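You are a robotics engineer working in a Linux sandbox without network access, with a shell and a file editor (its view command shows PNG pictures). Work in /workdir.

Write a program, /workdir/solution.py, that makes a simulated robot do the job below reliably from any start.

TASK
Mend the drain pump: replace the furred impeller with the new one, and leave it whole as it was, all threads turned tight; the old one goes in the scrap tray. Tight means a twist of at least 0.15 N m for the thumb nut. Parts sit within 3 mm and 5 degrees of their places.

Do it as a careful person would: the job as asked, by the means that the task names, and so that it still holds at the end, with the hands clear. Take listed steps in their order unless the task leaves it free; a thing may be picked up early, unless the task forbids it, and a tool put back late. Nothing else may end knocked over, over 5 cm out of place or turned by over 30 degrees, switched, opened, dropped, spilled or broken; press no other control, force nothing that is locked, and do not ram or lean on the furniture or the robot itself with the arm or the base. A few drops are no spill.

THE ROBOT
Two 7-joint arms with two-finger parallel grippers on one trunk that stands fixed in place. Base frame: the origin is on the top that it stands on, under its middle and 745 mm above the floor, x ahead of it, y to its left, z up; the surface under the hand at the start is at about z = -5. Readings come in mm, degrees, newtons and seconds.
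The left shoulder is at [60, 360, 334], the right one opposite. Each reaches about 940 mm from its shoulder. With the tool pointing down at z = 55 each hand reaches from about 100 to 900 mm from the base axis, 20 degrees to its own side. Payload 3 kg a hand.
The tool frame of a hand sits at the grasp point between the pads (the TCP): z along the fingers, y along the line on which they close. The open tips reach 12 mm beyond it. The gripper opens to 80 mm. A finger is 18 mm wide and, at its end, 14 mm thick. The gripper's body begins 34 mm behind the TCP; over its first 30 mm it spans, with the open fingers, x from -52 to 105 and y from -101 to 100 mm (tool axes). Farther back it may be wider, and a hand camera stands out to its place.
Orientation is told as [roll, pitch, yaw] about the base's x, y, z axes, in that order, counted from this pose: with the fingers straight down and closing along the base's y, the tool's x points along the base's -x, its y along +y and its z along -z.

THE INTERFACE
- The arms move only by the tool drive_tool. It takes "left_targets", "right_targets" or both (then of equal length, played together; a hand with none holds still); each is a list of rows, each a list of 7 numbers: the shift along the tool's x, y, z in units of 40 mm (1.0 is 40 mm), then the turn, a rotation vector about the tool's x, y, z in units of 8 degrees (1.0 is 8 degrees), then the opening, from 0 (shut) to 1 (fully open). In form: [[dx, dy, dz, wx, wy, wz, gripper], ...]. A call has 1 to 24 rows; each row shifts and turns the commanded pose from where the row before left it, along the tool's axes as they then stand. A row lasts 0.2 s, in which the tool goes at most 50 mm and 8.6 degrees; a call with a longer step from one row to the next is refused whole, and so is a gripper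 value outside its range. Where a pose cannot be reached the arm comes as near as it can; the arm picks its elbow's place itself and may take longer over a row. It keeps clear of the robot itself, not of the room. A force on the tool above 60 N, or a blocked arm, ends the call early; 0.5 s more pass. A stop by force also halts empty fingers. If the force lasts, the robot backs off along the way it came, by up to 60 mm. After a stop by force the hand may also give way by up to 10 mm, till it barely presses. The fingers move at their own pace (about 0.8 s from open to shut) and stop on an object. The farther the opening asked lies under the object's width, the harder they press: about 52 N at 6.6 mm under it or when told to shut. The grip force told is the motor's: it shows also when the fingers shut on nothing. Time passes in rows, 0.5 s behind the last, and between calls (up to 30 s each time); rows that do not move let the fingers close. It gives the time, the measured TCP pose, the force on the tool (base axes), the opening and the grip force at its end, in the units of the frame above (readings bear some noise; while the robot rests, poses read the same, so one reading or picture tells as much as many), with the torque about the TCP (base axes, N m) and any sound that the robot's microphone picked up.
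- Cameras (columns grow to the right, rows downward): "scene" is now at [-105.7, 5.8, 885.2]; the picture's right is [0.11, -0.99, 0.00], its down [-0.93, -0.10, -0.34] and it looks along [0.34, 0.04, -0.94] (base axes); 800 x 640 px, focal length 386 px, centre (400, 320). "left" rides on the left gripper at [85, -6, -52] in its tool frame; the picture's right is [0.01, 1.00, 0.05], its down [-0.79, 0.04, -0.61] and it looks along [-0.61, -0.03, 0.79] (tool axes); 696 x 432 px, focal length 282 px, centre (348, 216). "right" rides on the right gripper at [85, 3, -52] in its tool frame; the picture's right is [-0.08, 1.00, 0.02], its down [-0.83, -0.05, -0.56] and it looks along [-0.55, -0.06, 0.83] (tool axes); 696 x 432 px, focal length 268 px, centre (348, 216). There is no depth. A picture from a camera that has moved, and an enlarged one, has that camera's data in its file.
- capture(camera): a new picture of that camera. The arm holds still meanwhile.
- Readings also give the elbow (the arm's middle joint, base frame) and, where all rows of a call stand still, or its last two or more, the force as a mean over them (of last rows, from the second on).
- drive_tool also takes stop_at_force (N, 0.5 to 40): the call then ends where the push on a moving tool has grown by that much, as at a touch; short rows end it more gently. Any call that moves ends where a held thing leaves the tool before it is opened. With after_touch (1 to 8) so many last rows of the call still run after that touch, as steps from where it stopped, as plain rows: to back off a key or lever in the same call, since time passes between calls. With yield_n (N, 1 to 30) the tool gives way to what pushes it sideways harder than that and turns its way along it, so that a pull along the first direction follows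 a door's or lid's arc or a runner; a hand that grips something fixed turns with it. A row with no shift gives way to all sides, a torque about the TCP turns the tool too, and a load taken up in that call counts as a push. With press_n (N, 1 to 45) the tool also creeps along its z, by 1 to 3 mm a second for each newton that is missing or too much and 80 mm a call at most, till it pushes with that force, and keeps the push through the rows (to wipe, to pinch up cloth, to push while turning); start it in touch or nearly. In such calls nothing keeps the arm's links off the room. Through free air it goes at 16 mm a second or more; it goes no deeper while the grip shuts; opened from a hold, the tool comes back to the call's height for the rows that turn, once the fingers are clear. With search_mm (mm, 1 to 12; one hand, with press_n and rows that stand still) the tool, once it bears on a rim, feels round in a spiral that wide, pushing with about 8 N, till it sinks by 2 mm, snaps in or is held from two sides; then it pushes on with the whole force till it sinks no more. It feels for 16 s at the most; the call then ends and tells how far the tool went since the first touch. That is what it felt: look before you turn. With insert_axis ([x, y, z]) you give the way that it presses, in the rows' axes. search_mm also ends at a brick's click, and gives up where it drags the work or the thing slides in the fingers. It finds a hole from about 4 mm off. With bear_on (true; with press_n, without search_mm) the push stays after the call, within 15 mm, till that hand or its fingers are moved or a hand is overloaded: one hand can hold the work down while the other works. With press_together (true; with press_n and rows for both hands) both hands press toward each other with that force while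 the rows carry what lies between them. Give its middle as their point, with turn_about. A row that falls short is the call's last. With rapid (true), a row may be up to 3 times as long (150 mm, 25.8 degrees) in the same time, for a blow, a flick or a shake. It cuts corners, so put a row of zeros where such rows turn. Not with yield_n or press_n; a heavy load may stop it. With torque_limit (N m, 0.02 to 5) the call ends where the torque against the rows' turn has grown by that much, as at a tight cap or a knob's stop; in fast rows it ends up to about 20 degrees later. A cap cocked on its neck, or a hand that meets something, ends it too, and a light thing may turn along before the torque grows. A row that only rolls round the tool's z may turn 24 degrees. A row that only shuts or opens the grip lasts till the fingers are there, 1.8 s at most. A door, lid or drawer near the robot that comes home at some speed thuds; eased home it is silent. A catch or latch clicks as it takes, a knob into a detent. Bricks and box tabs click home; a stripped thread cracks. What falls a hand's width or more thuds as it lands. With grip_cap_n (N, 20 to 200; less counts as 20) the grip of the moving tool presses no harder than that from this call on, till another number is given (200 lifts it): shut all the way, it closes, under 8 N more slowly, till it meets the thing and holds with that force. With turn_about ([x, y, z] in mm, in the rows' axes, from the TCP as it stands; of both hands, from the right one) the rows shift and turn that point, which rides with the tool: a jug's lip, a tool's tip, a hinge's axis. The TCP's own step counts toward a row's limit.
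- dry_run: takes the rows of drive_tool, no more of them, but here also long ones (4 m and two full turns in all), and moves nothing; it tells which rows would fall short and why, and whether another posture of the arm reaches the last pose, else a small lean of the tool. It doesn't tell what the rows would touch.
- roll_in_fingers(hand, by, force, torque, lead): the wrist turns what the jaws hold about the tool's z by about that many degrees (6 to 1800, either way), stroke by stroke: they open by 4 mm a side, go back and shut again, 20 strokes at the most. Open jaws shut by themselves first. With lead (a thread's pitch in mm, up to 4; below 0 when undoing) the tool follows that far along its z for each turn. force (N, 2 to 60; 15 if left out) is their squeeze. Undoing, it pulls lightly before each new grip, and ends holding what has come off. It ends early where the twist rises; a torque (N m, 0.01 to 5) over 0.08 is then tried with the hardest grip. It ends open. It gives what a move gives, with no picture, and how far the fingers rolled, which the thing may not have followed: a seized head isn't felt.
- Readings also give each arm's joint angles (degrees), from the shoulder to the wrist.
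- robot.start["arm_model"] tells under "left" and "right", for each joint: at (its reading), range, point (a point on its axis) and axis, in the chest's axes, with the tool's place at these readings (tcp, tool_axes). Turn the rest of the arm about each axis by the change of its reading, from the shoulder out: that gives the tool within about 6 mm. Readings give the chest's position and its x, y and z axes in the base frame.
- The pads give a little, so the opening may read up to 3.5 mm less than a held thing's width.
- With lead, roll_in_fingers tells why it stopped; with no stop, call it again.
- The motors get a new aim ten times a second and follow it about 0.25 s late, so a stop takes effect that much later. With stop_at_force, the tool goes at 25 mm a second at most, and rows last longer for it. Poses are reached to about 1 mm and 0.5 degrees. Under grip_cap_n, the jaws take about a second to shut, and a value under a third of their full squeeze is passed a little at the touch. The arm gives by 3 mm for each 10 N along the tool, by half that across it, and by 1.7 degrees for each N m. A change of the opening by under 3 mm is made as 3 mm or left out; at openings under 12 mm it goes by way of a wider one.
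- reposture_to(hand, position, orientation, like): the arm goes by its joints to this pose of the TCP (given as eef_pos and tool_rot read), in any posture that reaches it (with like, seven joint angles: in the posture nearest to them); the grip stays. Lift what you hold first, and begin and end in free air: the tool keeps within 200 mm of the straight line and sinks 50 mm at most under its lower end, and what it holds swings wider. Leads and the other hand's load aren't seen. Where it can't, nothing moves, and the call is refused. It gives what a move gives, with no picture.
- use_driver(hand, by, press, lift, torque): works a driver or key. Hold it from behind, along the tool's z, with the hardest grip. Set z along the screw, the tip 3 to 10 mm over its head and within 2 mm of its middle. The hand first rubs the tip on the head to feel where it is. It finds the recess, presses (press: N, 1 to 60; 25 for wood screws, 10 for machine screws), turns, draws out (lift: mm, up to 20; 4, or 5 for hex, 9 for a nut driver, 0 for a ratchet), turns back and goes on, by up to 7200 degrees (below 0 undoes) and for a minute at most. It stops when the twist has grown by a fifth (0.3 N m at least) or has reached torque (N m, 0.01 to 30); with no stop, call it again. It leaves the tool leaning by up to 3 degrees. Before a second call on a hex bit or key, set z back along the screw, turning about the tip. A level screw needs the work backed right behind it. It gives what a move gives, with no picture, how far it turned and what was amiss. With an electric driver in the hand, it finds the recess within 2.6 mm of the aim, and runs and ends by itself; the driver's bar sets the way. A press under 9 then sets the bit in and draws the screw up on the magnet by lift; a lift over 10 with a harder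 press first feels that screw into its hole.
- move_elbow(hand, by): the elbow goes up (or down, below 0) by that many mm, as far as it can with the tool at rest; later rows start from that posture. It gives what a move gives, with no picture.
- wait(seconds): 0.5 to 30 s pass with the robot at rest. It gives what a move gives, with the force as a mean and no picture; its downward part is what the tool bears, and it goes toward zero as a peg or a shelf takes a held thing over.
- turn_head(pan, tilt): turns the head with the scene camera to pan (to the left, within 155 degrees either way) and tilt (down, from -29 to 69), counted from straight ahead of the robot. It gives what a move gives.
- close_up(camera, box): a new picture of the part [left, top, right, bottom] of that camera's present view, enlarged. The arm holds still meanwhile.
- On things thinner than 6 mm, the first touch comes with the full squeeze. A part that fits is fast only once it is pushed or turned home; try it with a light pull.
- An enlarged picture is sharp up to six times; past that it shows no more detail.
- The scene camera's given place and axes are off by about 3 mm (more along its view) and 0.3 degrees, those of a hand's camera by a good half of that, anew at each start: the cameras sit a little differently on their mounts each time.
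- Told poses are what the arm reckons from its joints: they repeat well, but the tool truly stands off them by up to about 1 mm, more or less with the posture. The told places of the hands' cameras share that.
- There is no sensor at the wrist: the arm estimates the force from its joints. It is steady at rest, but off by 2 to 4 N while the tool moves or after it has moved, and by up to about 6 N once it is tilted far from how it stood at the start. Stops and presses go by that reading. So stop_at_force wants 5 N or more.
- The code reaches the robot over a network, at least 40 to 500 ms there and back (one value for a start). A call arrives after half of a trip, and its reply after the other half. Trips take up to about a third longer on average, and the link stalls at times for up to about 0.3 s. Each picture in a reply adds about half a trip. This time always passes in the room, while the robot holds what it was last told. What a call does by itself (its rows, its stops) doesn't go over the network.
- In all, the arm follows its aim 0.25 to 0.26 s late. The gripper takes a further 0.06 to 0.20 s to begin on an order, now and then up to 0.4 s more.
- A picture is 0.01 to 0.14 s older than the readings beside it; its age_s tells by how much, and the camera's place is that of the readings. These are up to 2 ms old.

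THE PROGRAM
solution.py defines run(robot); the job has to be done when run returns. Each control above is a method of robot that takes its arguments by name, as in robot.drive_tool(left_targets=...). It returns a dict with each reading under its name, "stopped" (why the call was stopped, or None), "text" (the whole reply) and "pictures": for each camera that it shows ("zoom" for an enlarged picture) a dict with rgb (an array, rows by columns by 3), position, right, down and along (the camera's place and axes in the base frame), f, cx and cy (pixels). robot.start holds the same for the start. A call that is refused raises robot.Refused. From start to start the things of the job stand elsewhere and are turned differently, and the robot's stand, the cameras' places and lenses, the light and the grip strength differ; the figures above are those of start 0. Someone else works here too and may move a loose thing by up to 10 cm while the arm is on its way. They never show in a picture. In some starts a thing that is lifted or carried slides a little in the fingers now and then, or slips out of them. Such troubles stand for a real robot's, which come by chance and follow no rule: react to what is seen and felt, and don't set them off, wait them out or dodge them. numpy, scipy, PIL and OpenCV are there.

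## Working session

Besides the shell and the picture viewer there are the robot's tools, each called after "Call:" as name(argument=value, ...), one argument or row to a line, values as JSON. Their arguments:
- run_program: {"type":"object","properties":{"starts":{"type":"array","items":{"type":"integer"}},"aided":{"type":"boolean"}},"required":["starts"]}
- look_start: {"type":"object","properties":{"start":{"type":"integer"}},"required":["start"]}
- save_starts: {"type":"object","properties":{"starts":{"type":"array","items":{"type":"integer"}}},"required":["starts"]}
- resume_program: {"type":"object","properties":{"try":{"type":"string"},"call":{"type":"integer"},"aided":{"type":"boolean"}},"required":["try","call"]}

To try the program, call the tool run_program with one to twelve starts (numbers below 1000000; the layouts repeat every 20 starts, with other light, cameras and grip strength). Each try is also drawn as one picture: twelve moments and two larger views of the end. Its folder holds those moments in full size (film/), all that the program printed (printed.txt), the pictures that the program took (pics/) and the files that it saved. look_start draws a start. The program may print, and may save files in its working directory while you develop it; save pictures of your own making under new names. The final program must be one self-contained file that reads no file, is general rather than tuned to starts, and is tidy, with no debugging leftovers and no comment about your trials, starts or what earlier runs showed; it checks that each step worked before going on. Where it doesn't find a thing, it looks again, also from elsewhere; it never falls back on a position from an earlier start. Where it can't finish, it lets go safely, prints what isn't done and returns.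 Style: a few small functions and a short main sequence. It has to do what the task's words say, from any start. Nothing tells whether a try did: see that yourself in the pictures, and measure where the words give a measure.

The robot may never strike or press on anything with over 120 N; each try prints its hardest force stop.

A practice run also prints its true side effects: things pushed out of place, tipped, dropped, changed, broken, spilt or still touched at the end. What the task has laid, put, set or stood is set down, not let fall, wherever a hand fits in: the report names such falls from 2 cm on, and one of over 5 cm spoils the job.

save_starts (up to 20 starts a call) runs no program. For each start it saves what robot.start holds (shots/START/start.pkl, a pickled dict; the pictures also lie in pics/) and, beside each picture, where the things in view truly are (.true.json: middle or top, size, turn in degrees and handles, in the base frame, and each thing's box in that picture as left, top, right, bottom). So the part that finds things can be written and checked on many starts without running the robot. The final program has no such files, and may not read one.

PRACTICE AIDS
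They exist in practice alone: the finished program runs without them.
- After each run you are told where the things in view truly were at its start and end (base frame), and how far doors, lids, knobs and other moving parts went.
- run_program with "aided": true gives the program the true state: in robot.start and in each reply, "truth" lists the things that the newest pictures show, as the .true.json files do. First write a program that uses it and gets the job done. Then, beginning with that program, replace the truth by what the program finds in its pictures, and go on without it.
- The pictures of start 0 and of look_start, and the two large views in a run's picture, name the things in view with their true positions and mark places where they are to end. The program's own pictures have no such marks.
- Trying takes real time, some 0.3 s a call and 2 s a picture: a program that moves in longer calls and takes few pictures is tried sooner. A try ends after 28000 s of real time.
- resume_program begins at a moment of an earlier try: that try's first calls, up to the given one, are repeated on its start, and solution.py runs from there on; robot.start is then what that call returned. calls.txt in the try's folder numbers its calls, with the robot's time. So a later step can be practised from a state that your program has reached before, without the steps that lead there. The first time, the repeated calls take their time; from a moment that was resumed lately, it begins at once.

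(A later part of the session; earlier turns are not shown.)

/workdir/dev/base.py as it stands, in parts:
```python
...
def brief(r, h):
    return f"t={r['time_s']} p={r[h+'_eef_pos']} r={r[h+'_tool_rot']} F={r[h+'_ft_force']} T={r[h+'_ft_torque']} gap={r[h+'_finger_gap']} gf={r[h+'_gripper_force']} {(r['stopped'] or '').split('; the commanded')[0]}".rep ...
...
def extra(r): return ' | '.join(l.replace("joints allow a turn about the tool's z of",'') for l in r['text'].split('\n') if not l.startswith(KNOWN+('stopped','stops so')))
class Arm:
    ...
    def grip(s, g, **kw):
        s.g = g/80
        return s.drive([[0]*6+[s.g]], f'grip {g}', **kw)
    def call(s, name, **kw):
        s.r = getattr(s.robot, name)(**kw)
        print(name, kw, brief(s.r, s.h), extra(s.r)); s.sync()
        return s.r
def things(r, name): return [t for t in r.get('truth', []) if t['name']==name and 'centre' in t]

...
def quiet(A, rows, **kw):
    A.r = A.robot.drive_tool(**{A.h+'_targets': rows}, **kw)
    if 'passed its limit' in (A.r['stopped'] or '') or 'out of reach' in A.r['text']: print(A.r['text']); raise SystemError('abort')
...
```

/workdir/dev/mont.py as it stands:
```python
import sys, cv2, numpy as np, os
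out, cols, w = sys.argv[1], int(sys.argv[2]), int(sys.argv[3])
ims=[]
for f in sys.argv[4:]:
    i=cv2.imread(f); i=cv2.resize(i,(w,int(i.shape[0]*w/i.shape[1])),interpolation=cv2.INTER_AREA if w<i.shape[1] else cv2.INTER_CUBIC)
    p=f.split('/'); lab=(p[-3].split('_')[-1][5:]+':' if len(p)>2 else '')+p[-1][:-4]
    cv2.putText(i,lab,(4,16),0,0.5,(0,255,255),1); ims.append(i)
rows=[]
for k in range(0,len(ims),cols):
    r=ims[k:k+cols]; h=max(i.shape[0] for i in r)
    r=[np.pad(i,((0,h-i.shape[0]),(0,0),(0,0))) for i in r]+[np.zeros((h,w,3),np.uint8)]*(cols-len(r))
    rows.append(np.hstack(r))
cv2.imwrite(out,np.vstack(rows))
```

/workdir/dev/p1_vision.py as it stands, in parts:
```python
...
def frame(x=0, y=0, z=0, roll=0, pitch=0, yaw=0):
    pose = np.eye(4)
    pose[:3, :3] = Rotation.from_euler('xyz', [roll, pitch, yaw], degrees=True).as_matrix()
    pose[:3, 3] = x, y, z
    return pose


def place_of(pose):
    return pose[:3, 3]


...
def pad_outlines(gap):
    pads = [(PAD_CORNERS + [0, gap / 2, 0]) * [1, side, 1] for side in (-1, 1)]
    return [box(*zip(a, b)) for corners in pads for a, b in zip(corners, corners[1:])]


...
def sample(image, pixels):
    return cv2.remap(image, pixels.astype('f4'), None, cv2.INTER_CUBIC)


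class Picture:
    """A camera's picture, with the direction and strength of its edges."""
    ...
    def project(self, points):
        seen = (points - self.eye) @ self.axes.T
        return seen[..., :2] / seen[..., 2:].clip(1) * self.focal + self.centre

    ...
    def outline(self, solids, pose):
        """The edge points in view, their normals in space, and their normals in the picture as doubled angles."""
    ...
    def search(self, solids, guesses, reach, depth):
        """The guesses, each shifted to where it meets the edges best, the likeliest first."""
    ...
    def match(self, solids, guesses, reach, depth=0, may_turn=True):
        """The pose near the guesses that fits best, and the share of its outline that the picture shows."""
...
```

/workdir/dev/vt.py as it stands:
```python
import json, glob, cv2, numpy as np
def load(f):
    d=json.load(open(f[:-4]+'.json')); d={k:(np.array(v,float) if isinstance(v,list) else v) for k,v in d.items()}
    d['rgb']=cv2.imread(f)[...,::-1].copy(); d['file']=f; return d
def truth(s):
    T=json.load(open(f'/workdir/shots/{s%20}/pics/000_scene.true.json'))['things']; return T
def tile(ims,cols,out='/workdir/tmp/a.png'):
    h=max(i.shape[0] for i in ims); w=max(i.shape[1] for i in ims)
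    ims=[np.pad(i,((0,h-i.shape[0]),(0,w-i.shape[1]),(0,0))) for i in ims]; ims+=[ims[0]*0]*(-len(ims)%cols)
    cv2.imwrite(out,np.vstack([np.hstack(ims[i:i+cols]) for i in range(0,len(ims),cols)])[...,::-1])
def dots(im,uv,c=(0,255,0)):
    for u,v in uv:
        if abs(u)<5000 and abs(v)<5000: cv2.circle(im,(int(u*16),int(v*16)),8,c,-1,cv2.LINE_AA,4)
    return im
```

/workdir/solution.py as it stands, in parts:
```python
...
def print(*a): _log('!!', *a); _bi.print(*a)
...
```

```bash
cd /workdir && cut -c1-190 runs/014_start19/log.txt | grep -v '^  ' | head -90; grep " m" runs/014_start1[06]/log.txt | head -4;  python3 dev/mont.py tmp/a.png 3 640 runs/014_start10/m00[12].jpg runs/014_start16/m002.jpg runs/014_start19/m00[234].jpg
```

```text
0|0 == get_to_know k=1.0000 table=0.0 real=0
1|2     drive r  [607.1 -145.6 430.7] [0.0 0.0 -0.1] F[2 0 -1] Tz -0.17 gap 79.9 j[17 4 5 98 -0 77 22]  
2|4     drive r  [521.0 -378.8 430.9] [0.0 0.0 -0.1] F[1 -1 -0] Tz -0.03 gap 79.9 j[6 -18 -7 123 -2 75 -0]  
3|7     repos r  [520.6 -380.4 430.2] [-0.2 -0.1 0.2] F[1 -2 0] Tz 0.08 gap 79.9 j[57 -30 -49 123 -22 79 16]  
4|9     drive l  [553.5 240.6 430.4] [0.0 0.1 0.0] F[-0 0 1] Tz 0.06 gap 79.9 j[8 -10 5 115 1 75 13]  
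5|10     drive l  [520.1 380.8 430.3] [-0.2 0.0 0.0] F[-2 -0 1] Tz 0.15 gap 79.9 j[2 -18 -4 124 -1 75 -2]  
6|13     repos l  [519.8 379.8 430.3] [0.1 0.0 0.1] F[-2 0 1] Tz -0.17 gap 79.9 j[57 -30 -49 123 -23 79 17]  
7|14     turn_ r  [520.1 -379.7 430.0] [-0.2 -0.1 0.2] F[1 -0 -0] Tz 0.12 gap 79.9 j[57 -30 -49 123 -22 79 16]  
10|16     turn_ r  [520.1 -379.7 430.0] [-0.2 -0.1 0.2] F[1 -0 -0] Tz 0.11 gap 79.9 j[57 -30 -49 123 -22 79 16]  
12|16  m1 18 0.78 [250.9 73.5 35.1]y-6.0t0.0 d[4.4 -9.9 -22.9] TRUE furred [244 76 68]t0
13|23     drive r  [330.8 0.9 401.3] [0.1 -0.4 59.6] F[1 -0 -1] Tz -0.2 gap 79.9 j[85 -22 -28 129 -11 71 2]  
14|25     drive r  [330.8 0.9 401.2] [0.1 -0.4 59.6] F[1 -0 -1] Tz -0.2 gap 19.4 j[85 -22 -28 129 -11 71 2]  
15|25  m2 12 0.70 [331.5 2.0 404.4]y59.6t0.4 d[0.7 1.1 3.2] TRUE thumb n[238 29 90]t0
16|28     drive r  [330.3 0.7 401.0] [0.1 -0.4 59.7] F[0 -0 -1] Tz -0.18 gap 79.9 j[85 -22 -28 129 -11 71 2]  
17|30     drive r  [250.5 24.8 146.0] [0.1 0.2 9.8] F[3 -1 -1] Tz -0.01 gap 79.9 j[83 0 -19 151 1 29 53]  
18|30  m3 18 0.71 [245.1 77.3 52.5]y-6.6t0.1 d[-5.9 3.8 17.4] TRUE pump ho[231 77 80]t0
19|34     drive r  [249.9 125.2 145.1] [-0.1 0.3 10.0] F[1 -2 -0] Tz 0.07 gap 79.9 j[88 14 -19 133 8 35 53]  
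20|34  m4 18 0.76 [245.0 75.6 52.8]y-6.6t0.4 d[-5.9 2.1 17.6] TRUE pump ho[231 77 80]t0
20|34 == find new impeller seat [243.6 76.2 57.6]y-6.6t0.0 k=0.9834 table=-7.3 real=34
21|40     drive r  [250.1 124.5 431.2] [0.1 0.2 10.0] F[1 -0 -1] Tz -0.17 gap 79.9 j[85 -8 -15 113 -2 75 60]  
22|43     drive r  [521.0 -379.5 430.8] [0.1 0.2 0.0] F[-0 -1 -1] Tz -0.06 gap 79.9 j[66 -36 -54 122 -28 82 22]  
23|44     repos r  [520.1 -380.2 430.0] [0.1 0.1 0.0] F[-0 -0 -0] Tz 0.05 gap 79.9 j[62 -33 -52 122 -26 81 20]  
24|45     turn_ r  [520.1 -380.1 429.9] [0.0 0.1 0.0] F[0 -0 -0] Tz 0.05 gap 79.9 j[62 -33 -52 122 -26 81 20]  
27|49     drive r  [331.1 -1.1 399.7] [-0.2 -0.2 60.2] F[0 -1 0] Tz -0.02 gap 79.9 j[92 -24 -34 129 -14 72 5]  
29|53     drive r  [146.3 -77.9 67.6] [0.1 0.2 60.1] F[1 -0 -1] Tz -0.05 gap 79.9 j[104 1 -29 173 6 6 8]  
30|54     drive r  [146.2 -77.9 67.6] [0.1 0.2 60.1] F[1 -0 -1] Tz -0.05 gap 79.9 j[104 1 -29 173 6 6 8]  
31|54  m5 new imp 0.84 [152.1 -74.4 -7.5]y48.6t0.8 d[5.6 3.7 -0.2] TRUE new imp[152 -76 3]t0
31|54 == lay_aside thumb nut seat [238.2 29.4 84.1]y-6.6t0.0 k=0.9834 table=-7.3 real=48
33|57     drive r  [238.3 29.2 154.7] [0.2 0.3 60.1] F[0 -1 -1] Tz -0.04 gap 79.9 j[98 -2 -33 151 -1 31 6]  
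34|58     drive r  [237.9 29.2 154.6] [0.1 0.2 60.1] F[0 -1 -1] Tz -0.02 gap 79.9 j[98 -2 -33 151 -1 30 6]  
35|58  m6 thumb n 0.71 [238.3 30.0 83.5]y18.7t0.8 d[0.2 0.6 -0.5] TRUE thumb n[238 29 90]t0
37|60     drive r  [237.5 30.0 134.0] [-0.2 0.2 78.4] F[0 -0 0] Tz 0.17 gap 79.9 j[97 3 -31 151 2 27 -15]  
38|61     drive r  [237.6 30.4 133.0] [-0.2 0.1 78.3] F[0 0 -0] Tz 0.25 gap 33.1 j[97 3 -31 151 3 27 -15]  
39|61  m7 thumb n 0.76 [237.7 29.0 84.4]y23.7t0.3 d[-0.6 -1.0 0.8] TRUE thumb n[238 29 90]t0
40|63     drive r  [238.1 29.2 124.6] [-0.1 -0.2 83.8] F[0 -0 -0] Tz 0.28 gap 33.1 j[96 4 -30 151 5 25 -22]  
41|65  * drive r {'stop_at_force': 10} [238.2 28.8 99.5] [-0.1 -0.2 83.7] F[0 -1 0] Tz 0.11 gap 33.1 j[99 9 -31 151 13 21 -28]  
42|65  m8 thumb n 0.80 [237.6 29.2 84.3]y23.7t0.1 d[-0.1 0.2 -0.1] TRUE thumb n[238 29 90]t0
43|66     drive r  [238.1 28.7 99.3] [-0.1 -0.2 83.7] F[0 -1 0] Tz 0.1 gap 33.1 j[99 9 -31 151 13 21 -28]  
44|132  * roll_ r {'by': -1800} [238.4 28.6 101.6] [0.0 -0.5 -106.1] F[0 -1 -2] Tz -0.15 gap 32.8 j[26 10 36 150 -15 23 -178]  -890.0
45|132  m9 thumb n 0.74 [239.0 28.7 85.8]y28.4t0.1 d[1.3 -0.6 1.5] TRUE thumb n[238 29 92]t0
46|133     drive r  [239.1 28.6 100.6] [-0.1 0.0 -106.1] F[-0 -0 -0] Tz -0.11 gap 32.8 j[26 10 36 151 -16 22 -178]  
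47|205  * roll_ r {'by': -1800} [238.5 29.2 102.6] [-0.3 -0.5 -64.5] F[1 -1 -1] Tz 0.05 gap 32.8 j[-7 22 65 148 -43 30 -200]  -940.0
48|205  m10 thumb n 0.72 [238.8 29.4 87.9]y28.1t0.1 d[-0.2 0.7 2.1] TRUE thumb n[238 29 94]t0
49|206     drive r  [238.5 29.1 102.7] [0.0 -0.1 -64.5] F[0 -1 -1] Tz 0.09 gap 32.8 j[-8 23 66 148 -45 30 -198]  
50|250  * roll_ r {'by': -1800} [238.2 29.6 108.1] [0.3 -0.1 -64.2] F[1 -0 -1] Tz -0.07 gap 20.9 j[-12 25 70 148 -49 33 -196] it has come off its thread and is still held -540.0
51|250  m11 thumb n 0.67 [238.9 29.5 93.8]y28.0t0.4 d[0.1 0.1 5.9] TRUE thumb n[238 30 100]t0
52|253     drive r  [238.1 29.3 129.1] [0.3 -0.1 -64.2] F[0 -1 -2] Tz -0.09 gap 20.5 j[-21 27 80 148 -48 37 -196]  
53|253  m12 thumb n(held) 0.69 [239.4 29.1 114.3]y-123.8t0.5 d[0.6 -0.1 -0.5] TRUE thumb n[239 29 121]t0
54|259     drive r  [338.5 -161.4 65.9] [0.0 0.0 108.2] F[1 -1 -1] Tz -0.01 gap 20.5 j[-7 8 36 164 -27 10 -54]  
55|262     drive r  [380.3 -241.3 39.3] [0.1 0.3 29.9] F[-1 -1 -2] Tz 0.02 gap 20.5 j[7 13 8 163 -22 5 6]  
56|263     drive r  [380.7 -240.9 32.3] [0.1 0.3 29.5] F[1 -1 -0] Tz -0.03 gap 20.5 j[9 14 5 163 -23 3 8]  
57|263  m13 thumb n(held) 0.74 [380.8 -240.1 18.1]y-36.5t0.4 d[0.0 -0.4 0.6] TRUE thumb n[381 -241 25]t0
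58|265     drive r  [379.7 -241.3 17.5] [-0.1 0.1 35.9] F[2 0 -1] Tz 0.04 gap 20.5 j[14 18 -0 162 -28 0 6]  
59|265  m14 thumb n(held) 0.74 [380.2 -240.2 3.6]y-25.5t0.2 d[0.4 0.3 0.2] TRUE thumb n[380 -241 10]t0
60|266     drive r  [379.8 -241.0 16.6] [-0.1 0.0 31.4] F[1 -1 -1] Tz 0.03 gap 20.5 j[15 18 -1 162 -26 -0 8]  
61|266  m15 thumb n(held) 0.76 [380.3 -240.0 2.3]y-30.4t0.2 d[-0.1 -0.1 -0.3] TRUE thumb n[380 -241 9]t0
62|270  * drive r {'stop_at_force': 7} [380.0 -240.7 7.3] [-0.1 0.0 31.4] F[1 -1 -0] Tz 0.14 gap 20.5 j[17 21 -3 161 -26 -2 9] stopped in row 7 (right hand): the force on the tool changed by
63|271     drive r  [380.0 -240.7 7.3] [-0.1 0.0 31.4] F[1 -1 -0] Tz 0.14 gap 31.7 j[17 21 -3 161 -26 -2 9]  
64|272     drive r  [379.5 -240.7 42.6] [-0.2 0.0 31.4] F[-0 -1 -1] Tz -0.13 gap 31.7 j[7 12 8 164 -22 5 5]  
65|272  m16 thumb n 0.82 [380.0 -239.9 -7.0]y-31.0t0.2 d[-0.5 -0.2 0.0] TRUE thumb n[381 -240 -1]t0
65|272 == lay_aside thumb nut seat [249.1 123.1 84.1]y-6.6t0.0 k=0.9834 table=-7.3 real=271
67|276     drive r  [249.9 123.2 154.3] [-0.1 0.4 59.8] F[-0 -2 0] Tz 0.03 gap 31.7 j[31 14 37 133 -14 37 19]  
68|277     drive r  [250.2 123.2 154.5] [0.0 0.2 59.8] F[0 -2 -0] Tz 0.01 gap 79.9 j[31 14 37 133 -14 36 19]  
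69|277  m17 thumb n 0.76 [248.8 123.0 85.5]y12.5t0.4 d[-0.2 -0.2 1.4] TRUE thumb n[249 122 92]t0
71|279     drive r  [248.5 123.0 135.3] [0.0 0.2 72.6] F[-0 -1 0] Tz 0.13 gap 79.9 j[30 17 37 133 -18 34 9]  
72|280     drive r  [248.5 122.9 135.4] [0.0 0.2 72.5] F[0 -1 0] Tz 0.14 gap 33.1 j[30 17 37 133 -18 34 9]  
73|280  m18 thumb n 0.77 [248.6 122.8 85.3]y12.6t0.5 d[-0.2 -0.2 -0.3] TRUE thumb n[249 122 92]t0
74|282     drive r  [249.0 122.5 125.1] [0.2 -0.2 72.5] F[1 -0 1] Tz 0.07 gap 33.1 j[31 19 36 134 -20 33 10]  
75|284  * drive r {'stop_at_force': 10} [249.1 123.1 99.9] [0.2 -0.2 72.5] F[2 -1 0] Tz 0.03 gap 33.1 j[34 22 33 133 -24 30 13]  
76|284  m19 thumb n 0.76 [248.7 122.9 85.6]y12.5t0.1 d[0.1 0.1 0.4] TRUE thumb n[249 122 92]t0
77|285     drive r  [248.8 123.2 100.9] [0.2 -0.2 72.5] F[1 -1 -1] Tz -0.01 gap 33.1 j[33 22 33 133 -24 30 13]  
78|349  * roll_ r {'by': -1800} [249.1 122.0 102.1] [0.6 0.3 -57.1] F[1 -2 -0] Tz -0.11 gap 32.4 j[2 42 65 130 -59 46 -196]  -950.0
79|349  m20 thumb n 0.78 [249.8 122.7 87.3]y12.4t0.0 d[1.1 -0.2 1.7] TRUE thumb n[249 122 94]t0
80|350     drive r  [249.0 122.1 102.0] [-0.1 0.2 -57.0] F[0 -2 -1] Tz -0.11 gap 32.4 j[2 43 65 129 -58 46 -196]  
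81|407  * roll_ r {'by': -1800} [250.0 121.7 108.5] [0.0 0.6 -56.7] F[1 -1 -2] Tz -0.15 gap 20.2 j[1 42 66 130 -57 46 -197] it has come off its thread and is still held -720.0
82|407  m21 thumb n 0.72 [250.4 122.3 94.0]y17.1t0.3 d[0.6 -0.4 6.6] TRUE thumb n[250 122 101]t0
83|409     drive r  [249.5 122.1 128.3] [0.0 0.6 -56.7] F[0 0 -1] Tz -0.04 gap 20.2 j[-2 40 69 130 -54 47 -199]  
84|409  m22 thumb n(held) 0.72 [249.9 122.5 114.1]y-117.2t0.4 d[0.0 -0.2 0.3] TRUE thumb n[249 123 121]t0
85|411     drive r  [249.2 121.0 140.0] [0.1 0.7 -56.7] F[1 -2 -1] Tz -0.14 gap 20.2 j[-3 39 71 131 -53 48 -200]  
86|417     drive r  [299.2 -153.8 139.8] [0.1 0.8 116.5] F[0 -0 -1] Tz -0.02 gap 20.2 j[-96 23 126 169 -39 32 -49]  
87|419     drive r  [316.7 -252.0 139.8] [0.2 0.6 50.4] F[0 0 -1] Tz -0.06 gap 20.2 j[-113 36 119 174 -54 40 8]   right hand out of reach, approached as far as the arm can: row 9 (row 9: the
87|419 !! lay_aside: out of reach
88|421     drive r  [316.0 -252.4 189.4] [0.2 0.6 50.5] F[2 -2 -1] Tz -0.15 gap 20.2 j[-117 49 127 172 -48 55 5]  
89|421   dry right hand would fall short: row 1, 2, 3 (row 1: the arm would meet the robot's body; short by 31.0 mm and 26.0 degrees; another p
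90|421   dry right hand would fall short: row 1, 2, 3 (row 1: the arm would meet the robot's body; short by 30.0 mm and 5.0 degrees; another po
92|424     drive r  [351.5 -307.3 69.9] [0.2 0.0 10.2] F[-0 -0 0] Tz 0.03 gap 20.2 j[-70 2 75 173 -16 7 11]   right hand out of reach, approached as far as the arm can: row 6 (row 6: joint 4
92|424 !! while setting the thumb nut down: out of reach
93|425  * drive r {'stop_at_force': 7} [351.4 -306.3 68.0] [0.2 0.1 10.3] F[-0 -1 0] Tz -0.03 gap 20.2 j[-60 3 64 173 -20 7 14] stopped in row 2 (right hand): the arm was blocked (arm near t
93|425 CRASH Traceback (most recent call last):
<run_path>.Trouble: out of reach
runs/014_start10/log.txt:12|14  m1 18 0.82 [326.9 68.9 46.7]y6.0t0.0 d[7.0 1.4 -11.3] TRUE furred [317 65 72]t0
runs/014_start10/log.txt:15|22  m2 12 0.62 [328.8 2.1 399.5]y60.1t0.2 d[-0.4 3.0 -1.5] TRUE thumb n[322 18 96]t0
runs/014_start10/log.txt:15|22 !! get_to_know: the right camera does not make out the fingers
runs/014_start10/log.txt:26|32  m3 18 0.82 [326.9 68.9 46.7]y6.0t0.0 d[7.0 1.4 -11.3] TRUE furred [317 65 72]t0
```

View /workdir/tmp/a.png

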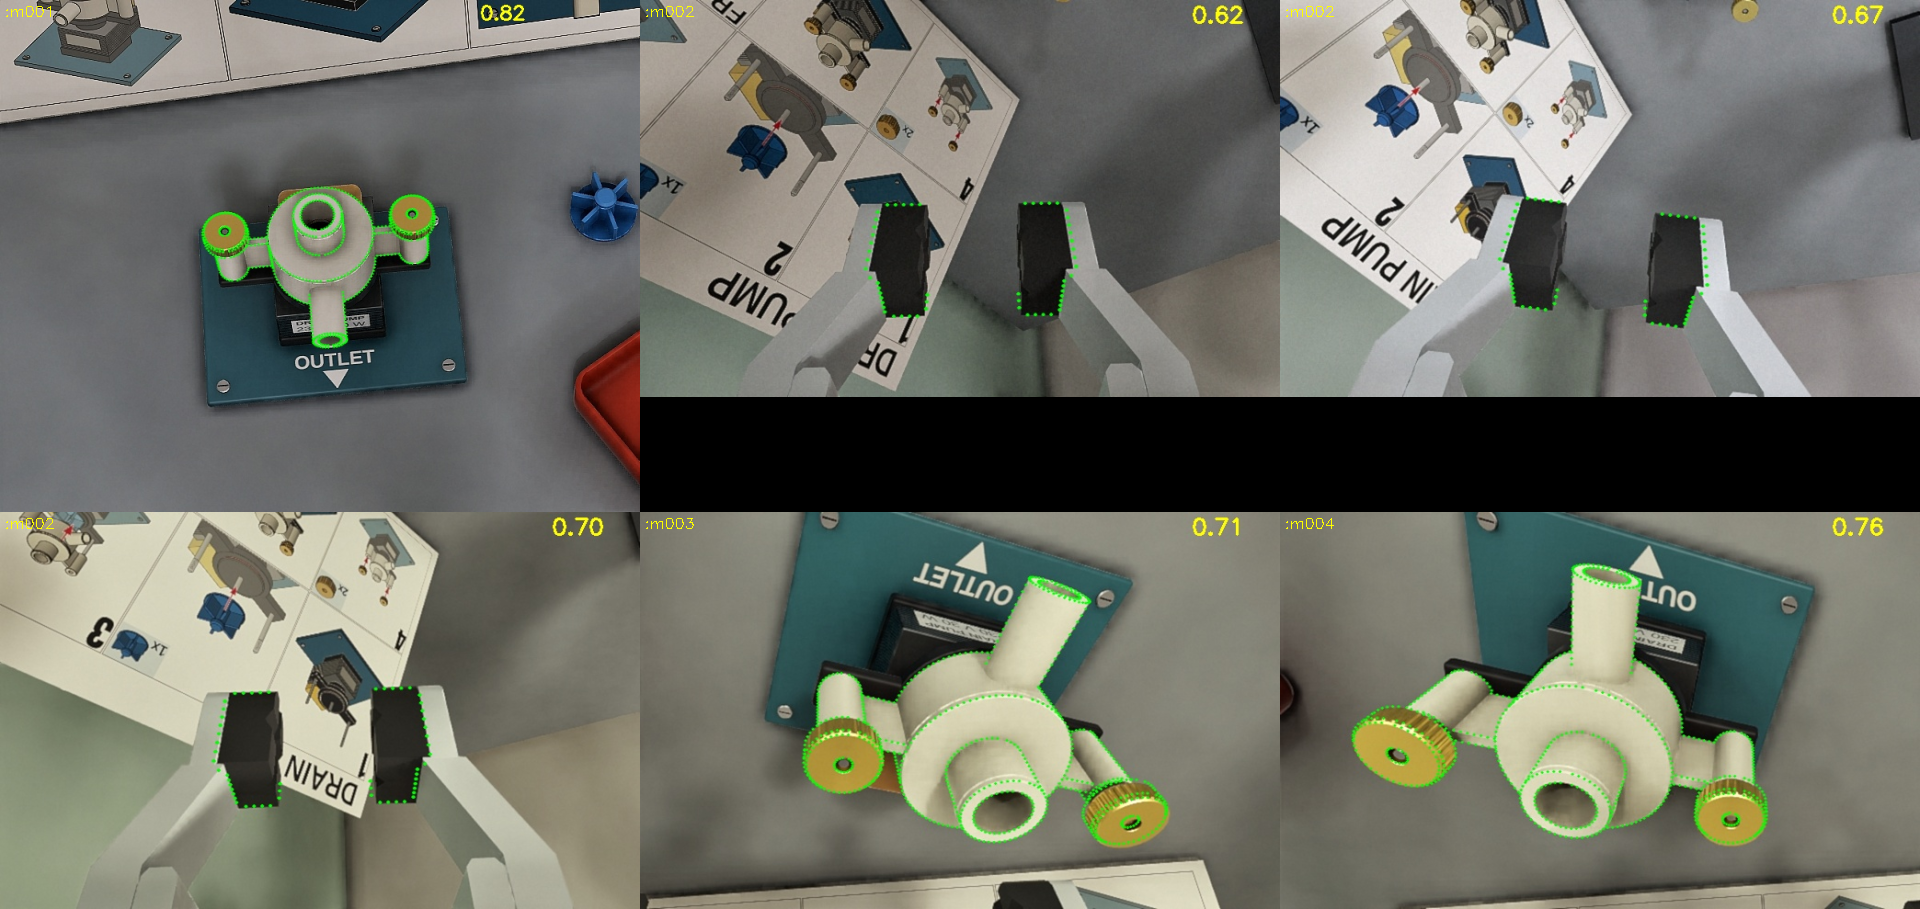

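```bash
cd /workdir/dev && cat > t4.py <<'E'
import p1_vision as V
from p1_vision import *
from vt import *
import pickle,re
from scipy.optimize import minimize
Z=[]
for s in (10,16,19):
    L=open(f'../runs/014_start{s}/log.txt').read().split('\n'); files=sorted(glob.glob(f'../runs/014_start{s}/pics/*zoom.png'))
    for l in L:
        m=re.search(r'\[(.*?)\] \[(.*?)\] F.* gap ([\d.]+)',l)
        if m: T=frame(*map(float,(m[1]+' '+m[2]).split())); gap=float(m[3])
        if ' m2 ' in l: Z.append((Picture(load(files[2])),T,gap))
        if ' m7 ' in l and s==19: Z.append((Picture(load(files[8])),T,gap))
def setp(a): V.PAD_CORNERS=np.array([(-8.75,0,a[0]),(-8.75,a[1],a[0]),(-8.75,a[1],a[2]),(-8.75,a[3],a[2]),(8.75,a[3],a[2]),(8.75,0,a[2])])
a=[-9.6,9.35,5.5,7.9]; setp(a); R=[P.match(pad_outlines(g),[T],8,8,False) for P,T,g in Z]
print([(place_of(inv(T)@r[0]).round(2),round(r[1],2)) for (P,T,g),r in zip(Z,R)])
for (P,T,g),r in zip(Z,R):
    o=[]
    for S in pad_outlines(g):
        if S.half.max()<1: continue
        pts,n,d=P.outline([S],r[0]); st=np.linspace(-.8,.8,65); e=(sample(P.edges,P.project(pts[:,None]+st[:,None]*n[:,None]))*d[:,None]).sum(2); o.append(np.median(st[e.argmax(1)]))
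    print(np.round(o,2))
E
export OMP_NUM_THREADS=1; python3 t4.py; cd ..; cat dev/base.py > solution.py; cat >> solution.py <<'E'
def run(robot):
    import io,contextlib
    R=Arm(robot,'right'); out=[]
    with contextlib.redirect_stdout(io.StringIO()):
        out.append(R.r['right_joint angles']+R.r['right_elbow']+R.r['right_eef_pos'])
        for i in range(2):
            R.call('move_elbow',hand='right',by=200); out.append(R.r['right_joint angles']+R.r['right_elbow']+R.r['right_eef_pos']+R.r['right_tool_rot']+[R.r['time_s'],extra(R.r)])
        for i in range(3):
            R.call('roll_in_fingers',hand='right',by=1800,force=30,lead=.7,torque=.26); out.append(R.r['right_joint angles']+[brief(R.r,'right'),extra(R.r)])
            if R.r['stopped']: break
        R.g=33/80; quiet(R,[[0,0,0,0,0,-2,R.g]]*5+[[0,0,0,0,0,.2,R.g]]*4); out.append(R.r['right_ft_torque']); R.grip(0); c=[]
        for d in [1]*16+[3]*14:
            quiet(R,[[0,0,0,0,0,d/16,0]]*2); c.append((R.r['right_tool_rot'][2],R.r['right_ft_torque'][2]))
            if 'crack' in R.r['text']: c.append('CRACK')
        out.append(c)
    for o in out: print(o)
E
```

```text
[(array([ 2.75,  1.87, -1.53]), np.float64(0.93)), (array([ 4.85,  0.34, -1.19]), np.float64(0.99)), (array([0.34, 0.46, 3.95]), np.float64(0.99)), (array([ 1.6 ,  5.54, -9.36]), np.float64(0.09))]
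[ 0.16  0.12 -0.12  0.2   0.04 -0.04  0.05  0.15]
[ 0.    0.07 -0.2   0.1   0.07 -0.09  0.09  0.1 ]
[-0.01  0.06 -0.19  0.18  0.05 -0.05  0.06  0.2 ]
[ 0.01 -0.56 -0.8  -0.8   0.8  -0.7  -0.8  -0.8 ]
```

Call:
resume_program(
  try="014_start19",
  call=44,
  aided=true,
)

```text
start 19: the program ran to its end; ended at 231 s after 35 calls; force stops 0; side effects: dp nut1 is still touched; picture: runs/015_start19/film.png
truly, at the start (base frame, mm): new impeller middle [152.0, -76.0, 3.0], turned -101.0 degrees; pump housing middle [231.0, 77.0, 80.0], turned -97.0 degrees; thumb nut middle [249.0, 122.0, 92.0], turned -148.0 degrees; thumb nut middle [238.0, 29.0, 90.0], turned -97.0 degrees; scrap tray top [282.0, -162.0, -3.0], turned -50.0 degrees; leaflet middle [503.0, 118.0, 123.0], turned -77.0 degrees; scrap tray middle [282.0, -162.0, 6.0], turned -50.0 degrees
truly, at the end (base frame, mm): new impeller middle [152.0, -76.0, 3.0], turned -101.0 degrees; pump housing middle [230.0, 77.0, 80.0], turned -97.0 degrees; thumb nut middle [249.0, 122.0, 92.0], turned -148.0 degrees; thumb nut middle [238.0, 29.0, 90.0], turned -141.0 degrees; scrap tray middle [282.0, -162.0, 6.0], turned -50.0 degrees; leaflet middle [503.0, 118.0, 123.0], turned -77.0 degrees
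[26.0, 9.8, 36.5, 150.5, -15.4, 22.8, -177.5, 146.1, -264.0, 634.1, 238.3, 28.7, 101.6]
[26.0, 9.8, 36.5, 150.5, -15.4, 22.8, -177.5, 146.1, -264.0, 634.1, 238.3, 28.7, 101.6, 0.0, -0.5, -106.1, 132.7, 'right hand out of reach, approached as far as the arm can: row 1']
[26.0, 9.8, 36.5, 150.5, -15.4, 22.8, -177.5, 146.1, -264.0, 634.1, 238.3, 28.8, 101.6, 0.0, -0.4, -106.1, 133.6, 'right hand out of reach, approached as far as the arm can: row 1']
[33.2, 9.4, 29.8, 150.9, -11.7, 21.2, -25.7, 't=194.3 p=[238.3,28.6,99.0] r=[0.3,-0.3,99.2] F=[0.9,-1.3,0.2] T=[0.02,0.11,-0.1] gap=33.5 gf=0.1 the twist at the wrist rose to the torque asked for', 'fingers rolled: 910.0 | strokes: 7']
[-0.05, 0.09, -0.01]
[(172.3, 0.14), (171.1, 0.09), (170.0, 0.16), (169.0, 0.24), (168.3, 0.17), (167.2, 0.26), (166.0, 0.22), (164.9, 0.11), (164.2, 0.11), (163.0, 0.07), (161.9, 0.11), (161.3, 0.19), (160.3, 0.14), (159.3, 0.21), (158.2, 0.08), (157.4, 0.17), (154.3, 0.17), (151.5, 0.21), (148.5, 0.18), (145.5, 0.23), (142.5, 0.27), (139.7, 0.29), (136.5, 0.34), (133.3, 0.26), (130.2, 0.23), (127.4, 0.21), (124.3, 0.13), (121.3, 0.19), (118.0, 0.02), (115.1, 0.16)]
```

```bash
cd /workdir; cat dev/base.py > solution.py; cat >> solution.py <<'E'
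def run(robot):
    import io,contextlib
    R=Arm(robot,'right'); out=[]
    def nut():
        r=robot.capture(camera='right'); return [(t['yaw'],t['centre'][2]) for t in things(r,'thumb nut') if t['centre'][1]<60]
    with contextlib.redirect_stdout(io.StringIO()):
        out.append(nut())
        for T in (.07,.07,.12,.16,.2,.26,.35,.5,.7,1.0,1.4):
            R.call('roll_in_fingers',hand='right',by=1800 if T<.1 else 200,force=30,lead=.7,torque=T); out.append([T,nut(),R.r['right_eef_pos'][2],R.r['stopped'],extra(R.r)])
        R.call('roll_in_fingers',hand='right',by=-400,force=30,lead=-.7,torque=1); out.append([nut(),R.r['stopped'],extra(R.r)])
    for o in out: print(o)
E
```

```text
(no output)
```

Call:
resume_program(
  try="014_start19",
  call=44,
  aided=true,
)

```text
start 19: the program ran to its end; ended at 394 s after 25 calls; force stops 0; side effects: the hand isn't clear of dp worn; picture: runs/016_start19/film.png
truly, at the start (base frame, mm): new impeller middle [152.0, -76.0, 3.0], turned -101.0 degrees; pump housing middle [231.0, 77.0, 80.0], turned -97.0 degrees; thumb nut middle [249.0, 122.0, 92.0], turned -148.0 degrees; thumb nut middle [238.0, 29.0, 90.0], turned -97.0 degrees; scrap tray top [282.0, -162.0, -3.0], turned -50.0 degrees; leaflet middle [503.0, 118.0, 123.0], turned -77.0 degrees; scrap tray middle [282.0, -162.0, 6.0], turned -50.0 degrees
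truly, at the end (base frame, mm): new impeller middle [152.0, -76.0, 3.0], turned -101.0 degrees; pump housing middle [230.0, 77.0, 80.0], turned -97.0 degrees; thumb nut middle [249.0, 122.0, 92.0], turned -148.0 degrees; thumb nut middle [238.0, 29.0, 90.0], turned -142.0 degrees; scrap tray middle [282.0, -162.0, 6.0], turned -50.0 degrees; leaflet middle [503.0, 118.0, 123.0], turned -77.0 degrees
[(73.0, 92.0)]
[0.07, [(-90.0, 90.0)], 99.2, 'the twist at the wrist rose to the torque asked for', 'fingers rolled: 860.0 | strokes: 7']
[0.07, [(-97.0, 90.0)], 99.1, 'the twist at the wrist rose to the torque asked for', 'fingers rolled: 2.0 | strokes: 2']
[0.12, [(-106.0, 90.0)], 99.0, 'the twist at the wrist rose to the torque asked for', 'fingers rolled: 2.0 | strokes: 2']
[0.16, [(-118.0, 90.0)], 98.9, 'the twist at the wrist rose to the torque asked for', 'fingers rolled: 2.0 | strokes: 2']
[0.2, [(-123.0, 90.0)], 98.7, 'the twist at the wrist rose to the torque asked for', 'fingers rolled: 2.0 | strokes: 2']
[0.26, [(-127.0, 90.0)], 98.5, 'the twist at the wrist rose to the torque asked for', 'fingers rolled: 2.0 | strokes: 2']
[0.35, [(-137.0, 90.0)], 98.8, None, 'fingers rolled: 200.0 | strokes: 4']
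[0.5, [(-139.0, 90.0)], 97.6, None, 'fingers rolled: 200.0 | strokes: 3']
[0.7, [(-140.0, 90.0)], 97.4, None, 'fingers rolled: 200.0 | strokes: 3']
[1.0, [(-141.0, 90.0)], 96.8, None, 'fingers rolled: 200.0 | strokes: 3']
[1.4, [(-151.0, 90.0)], 96.8, None, 'fingers rolled: 200.0 | strokes: 2']
[[(-142.0, 90.0)], 'it turns too hard, or the strokes slip, at about 0.47 N m', 'fingers rolled: -311.0 | strokes: 4']
```

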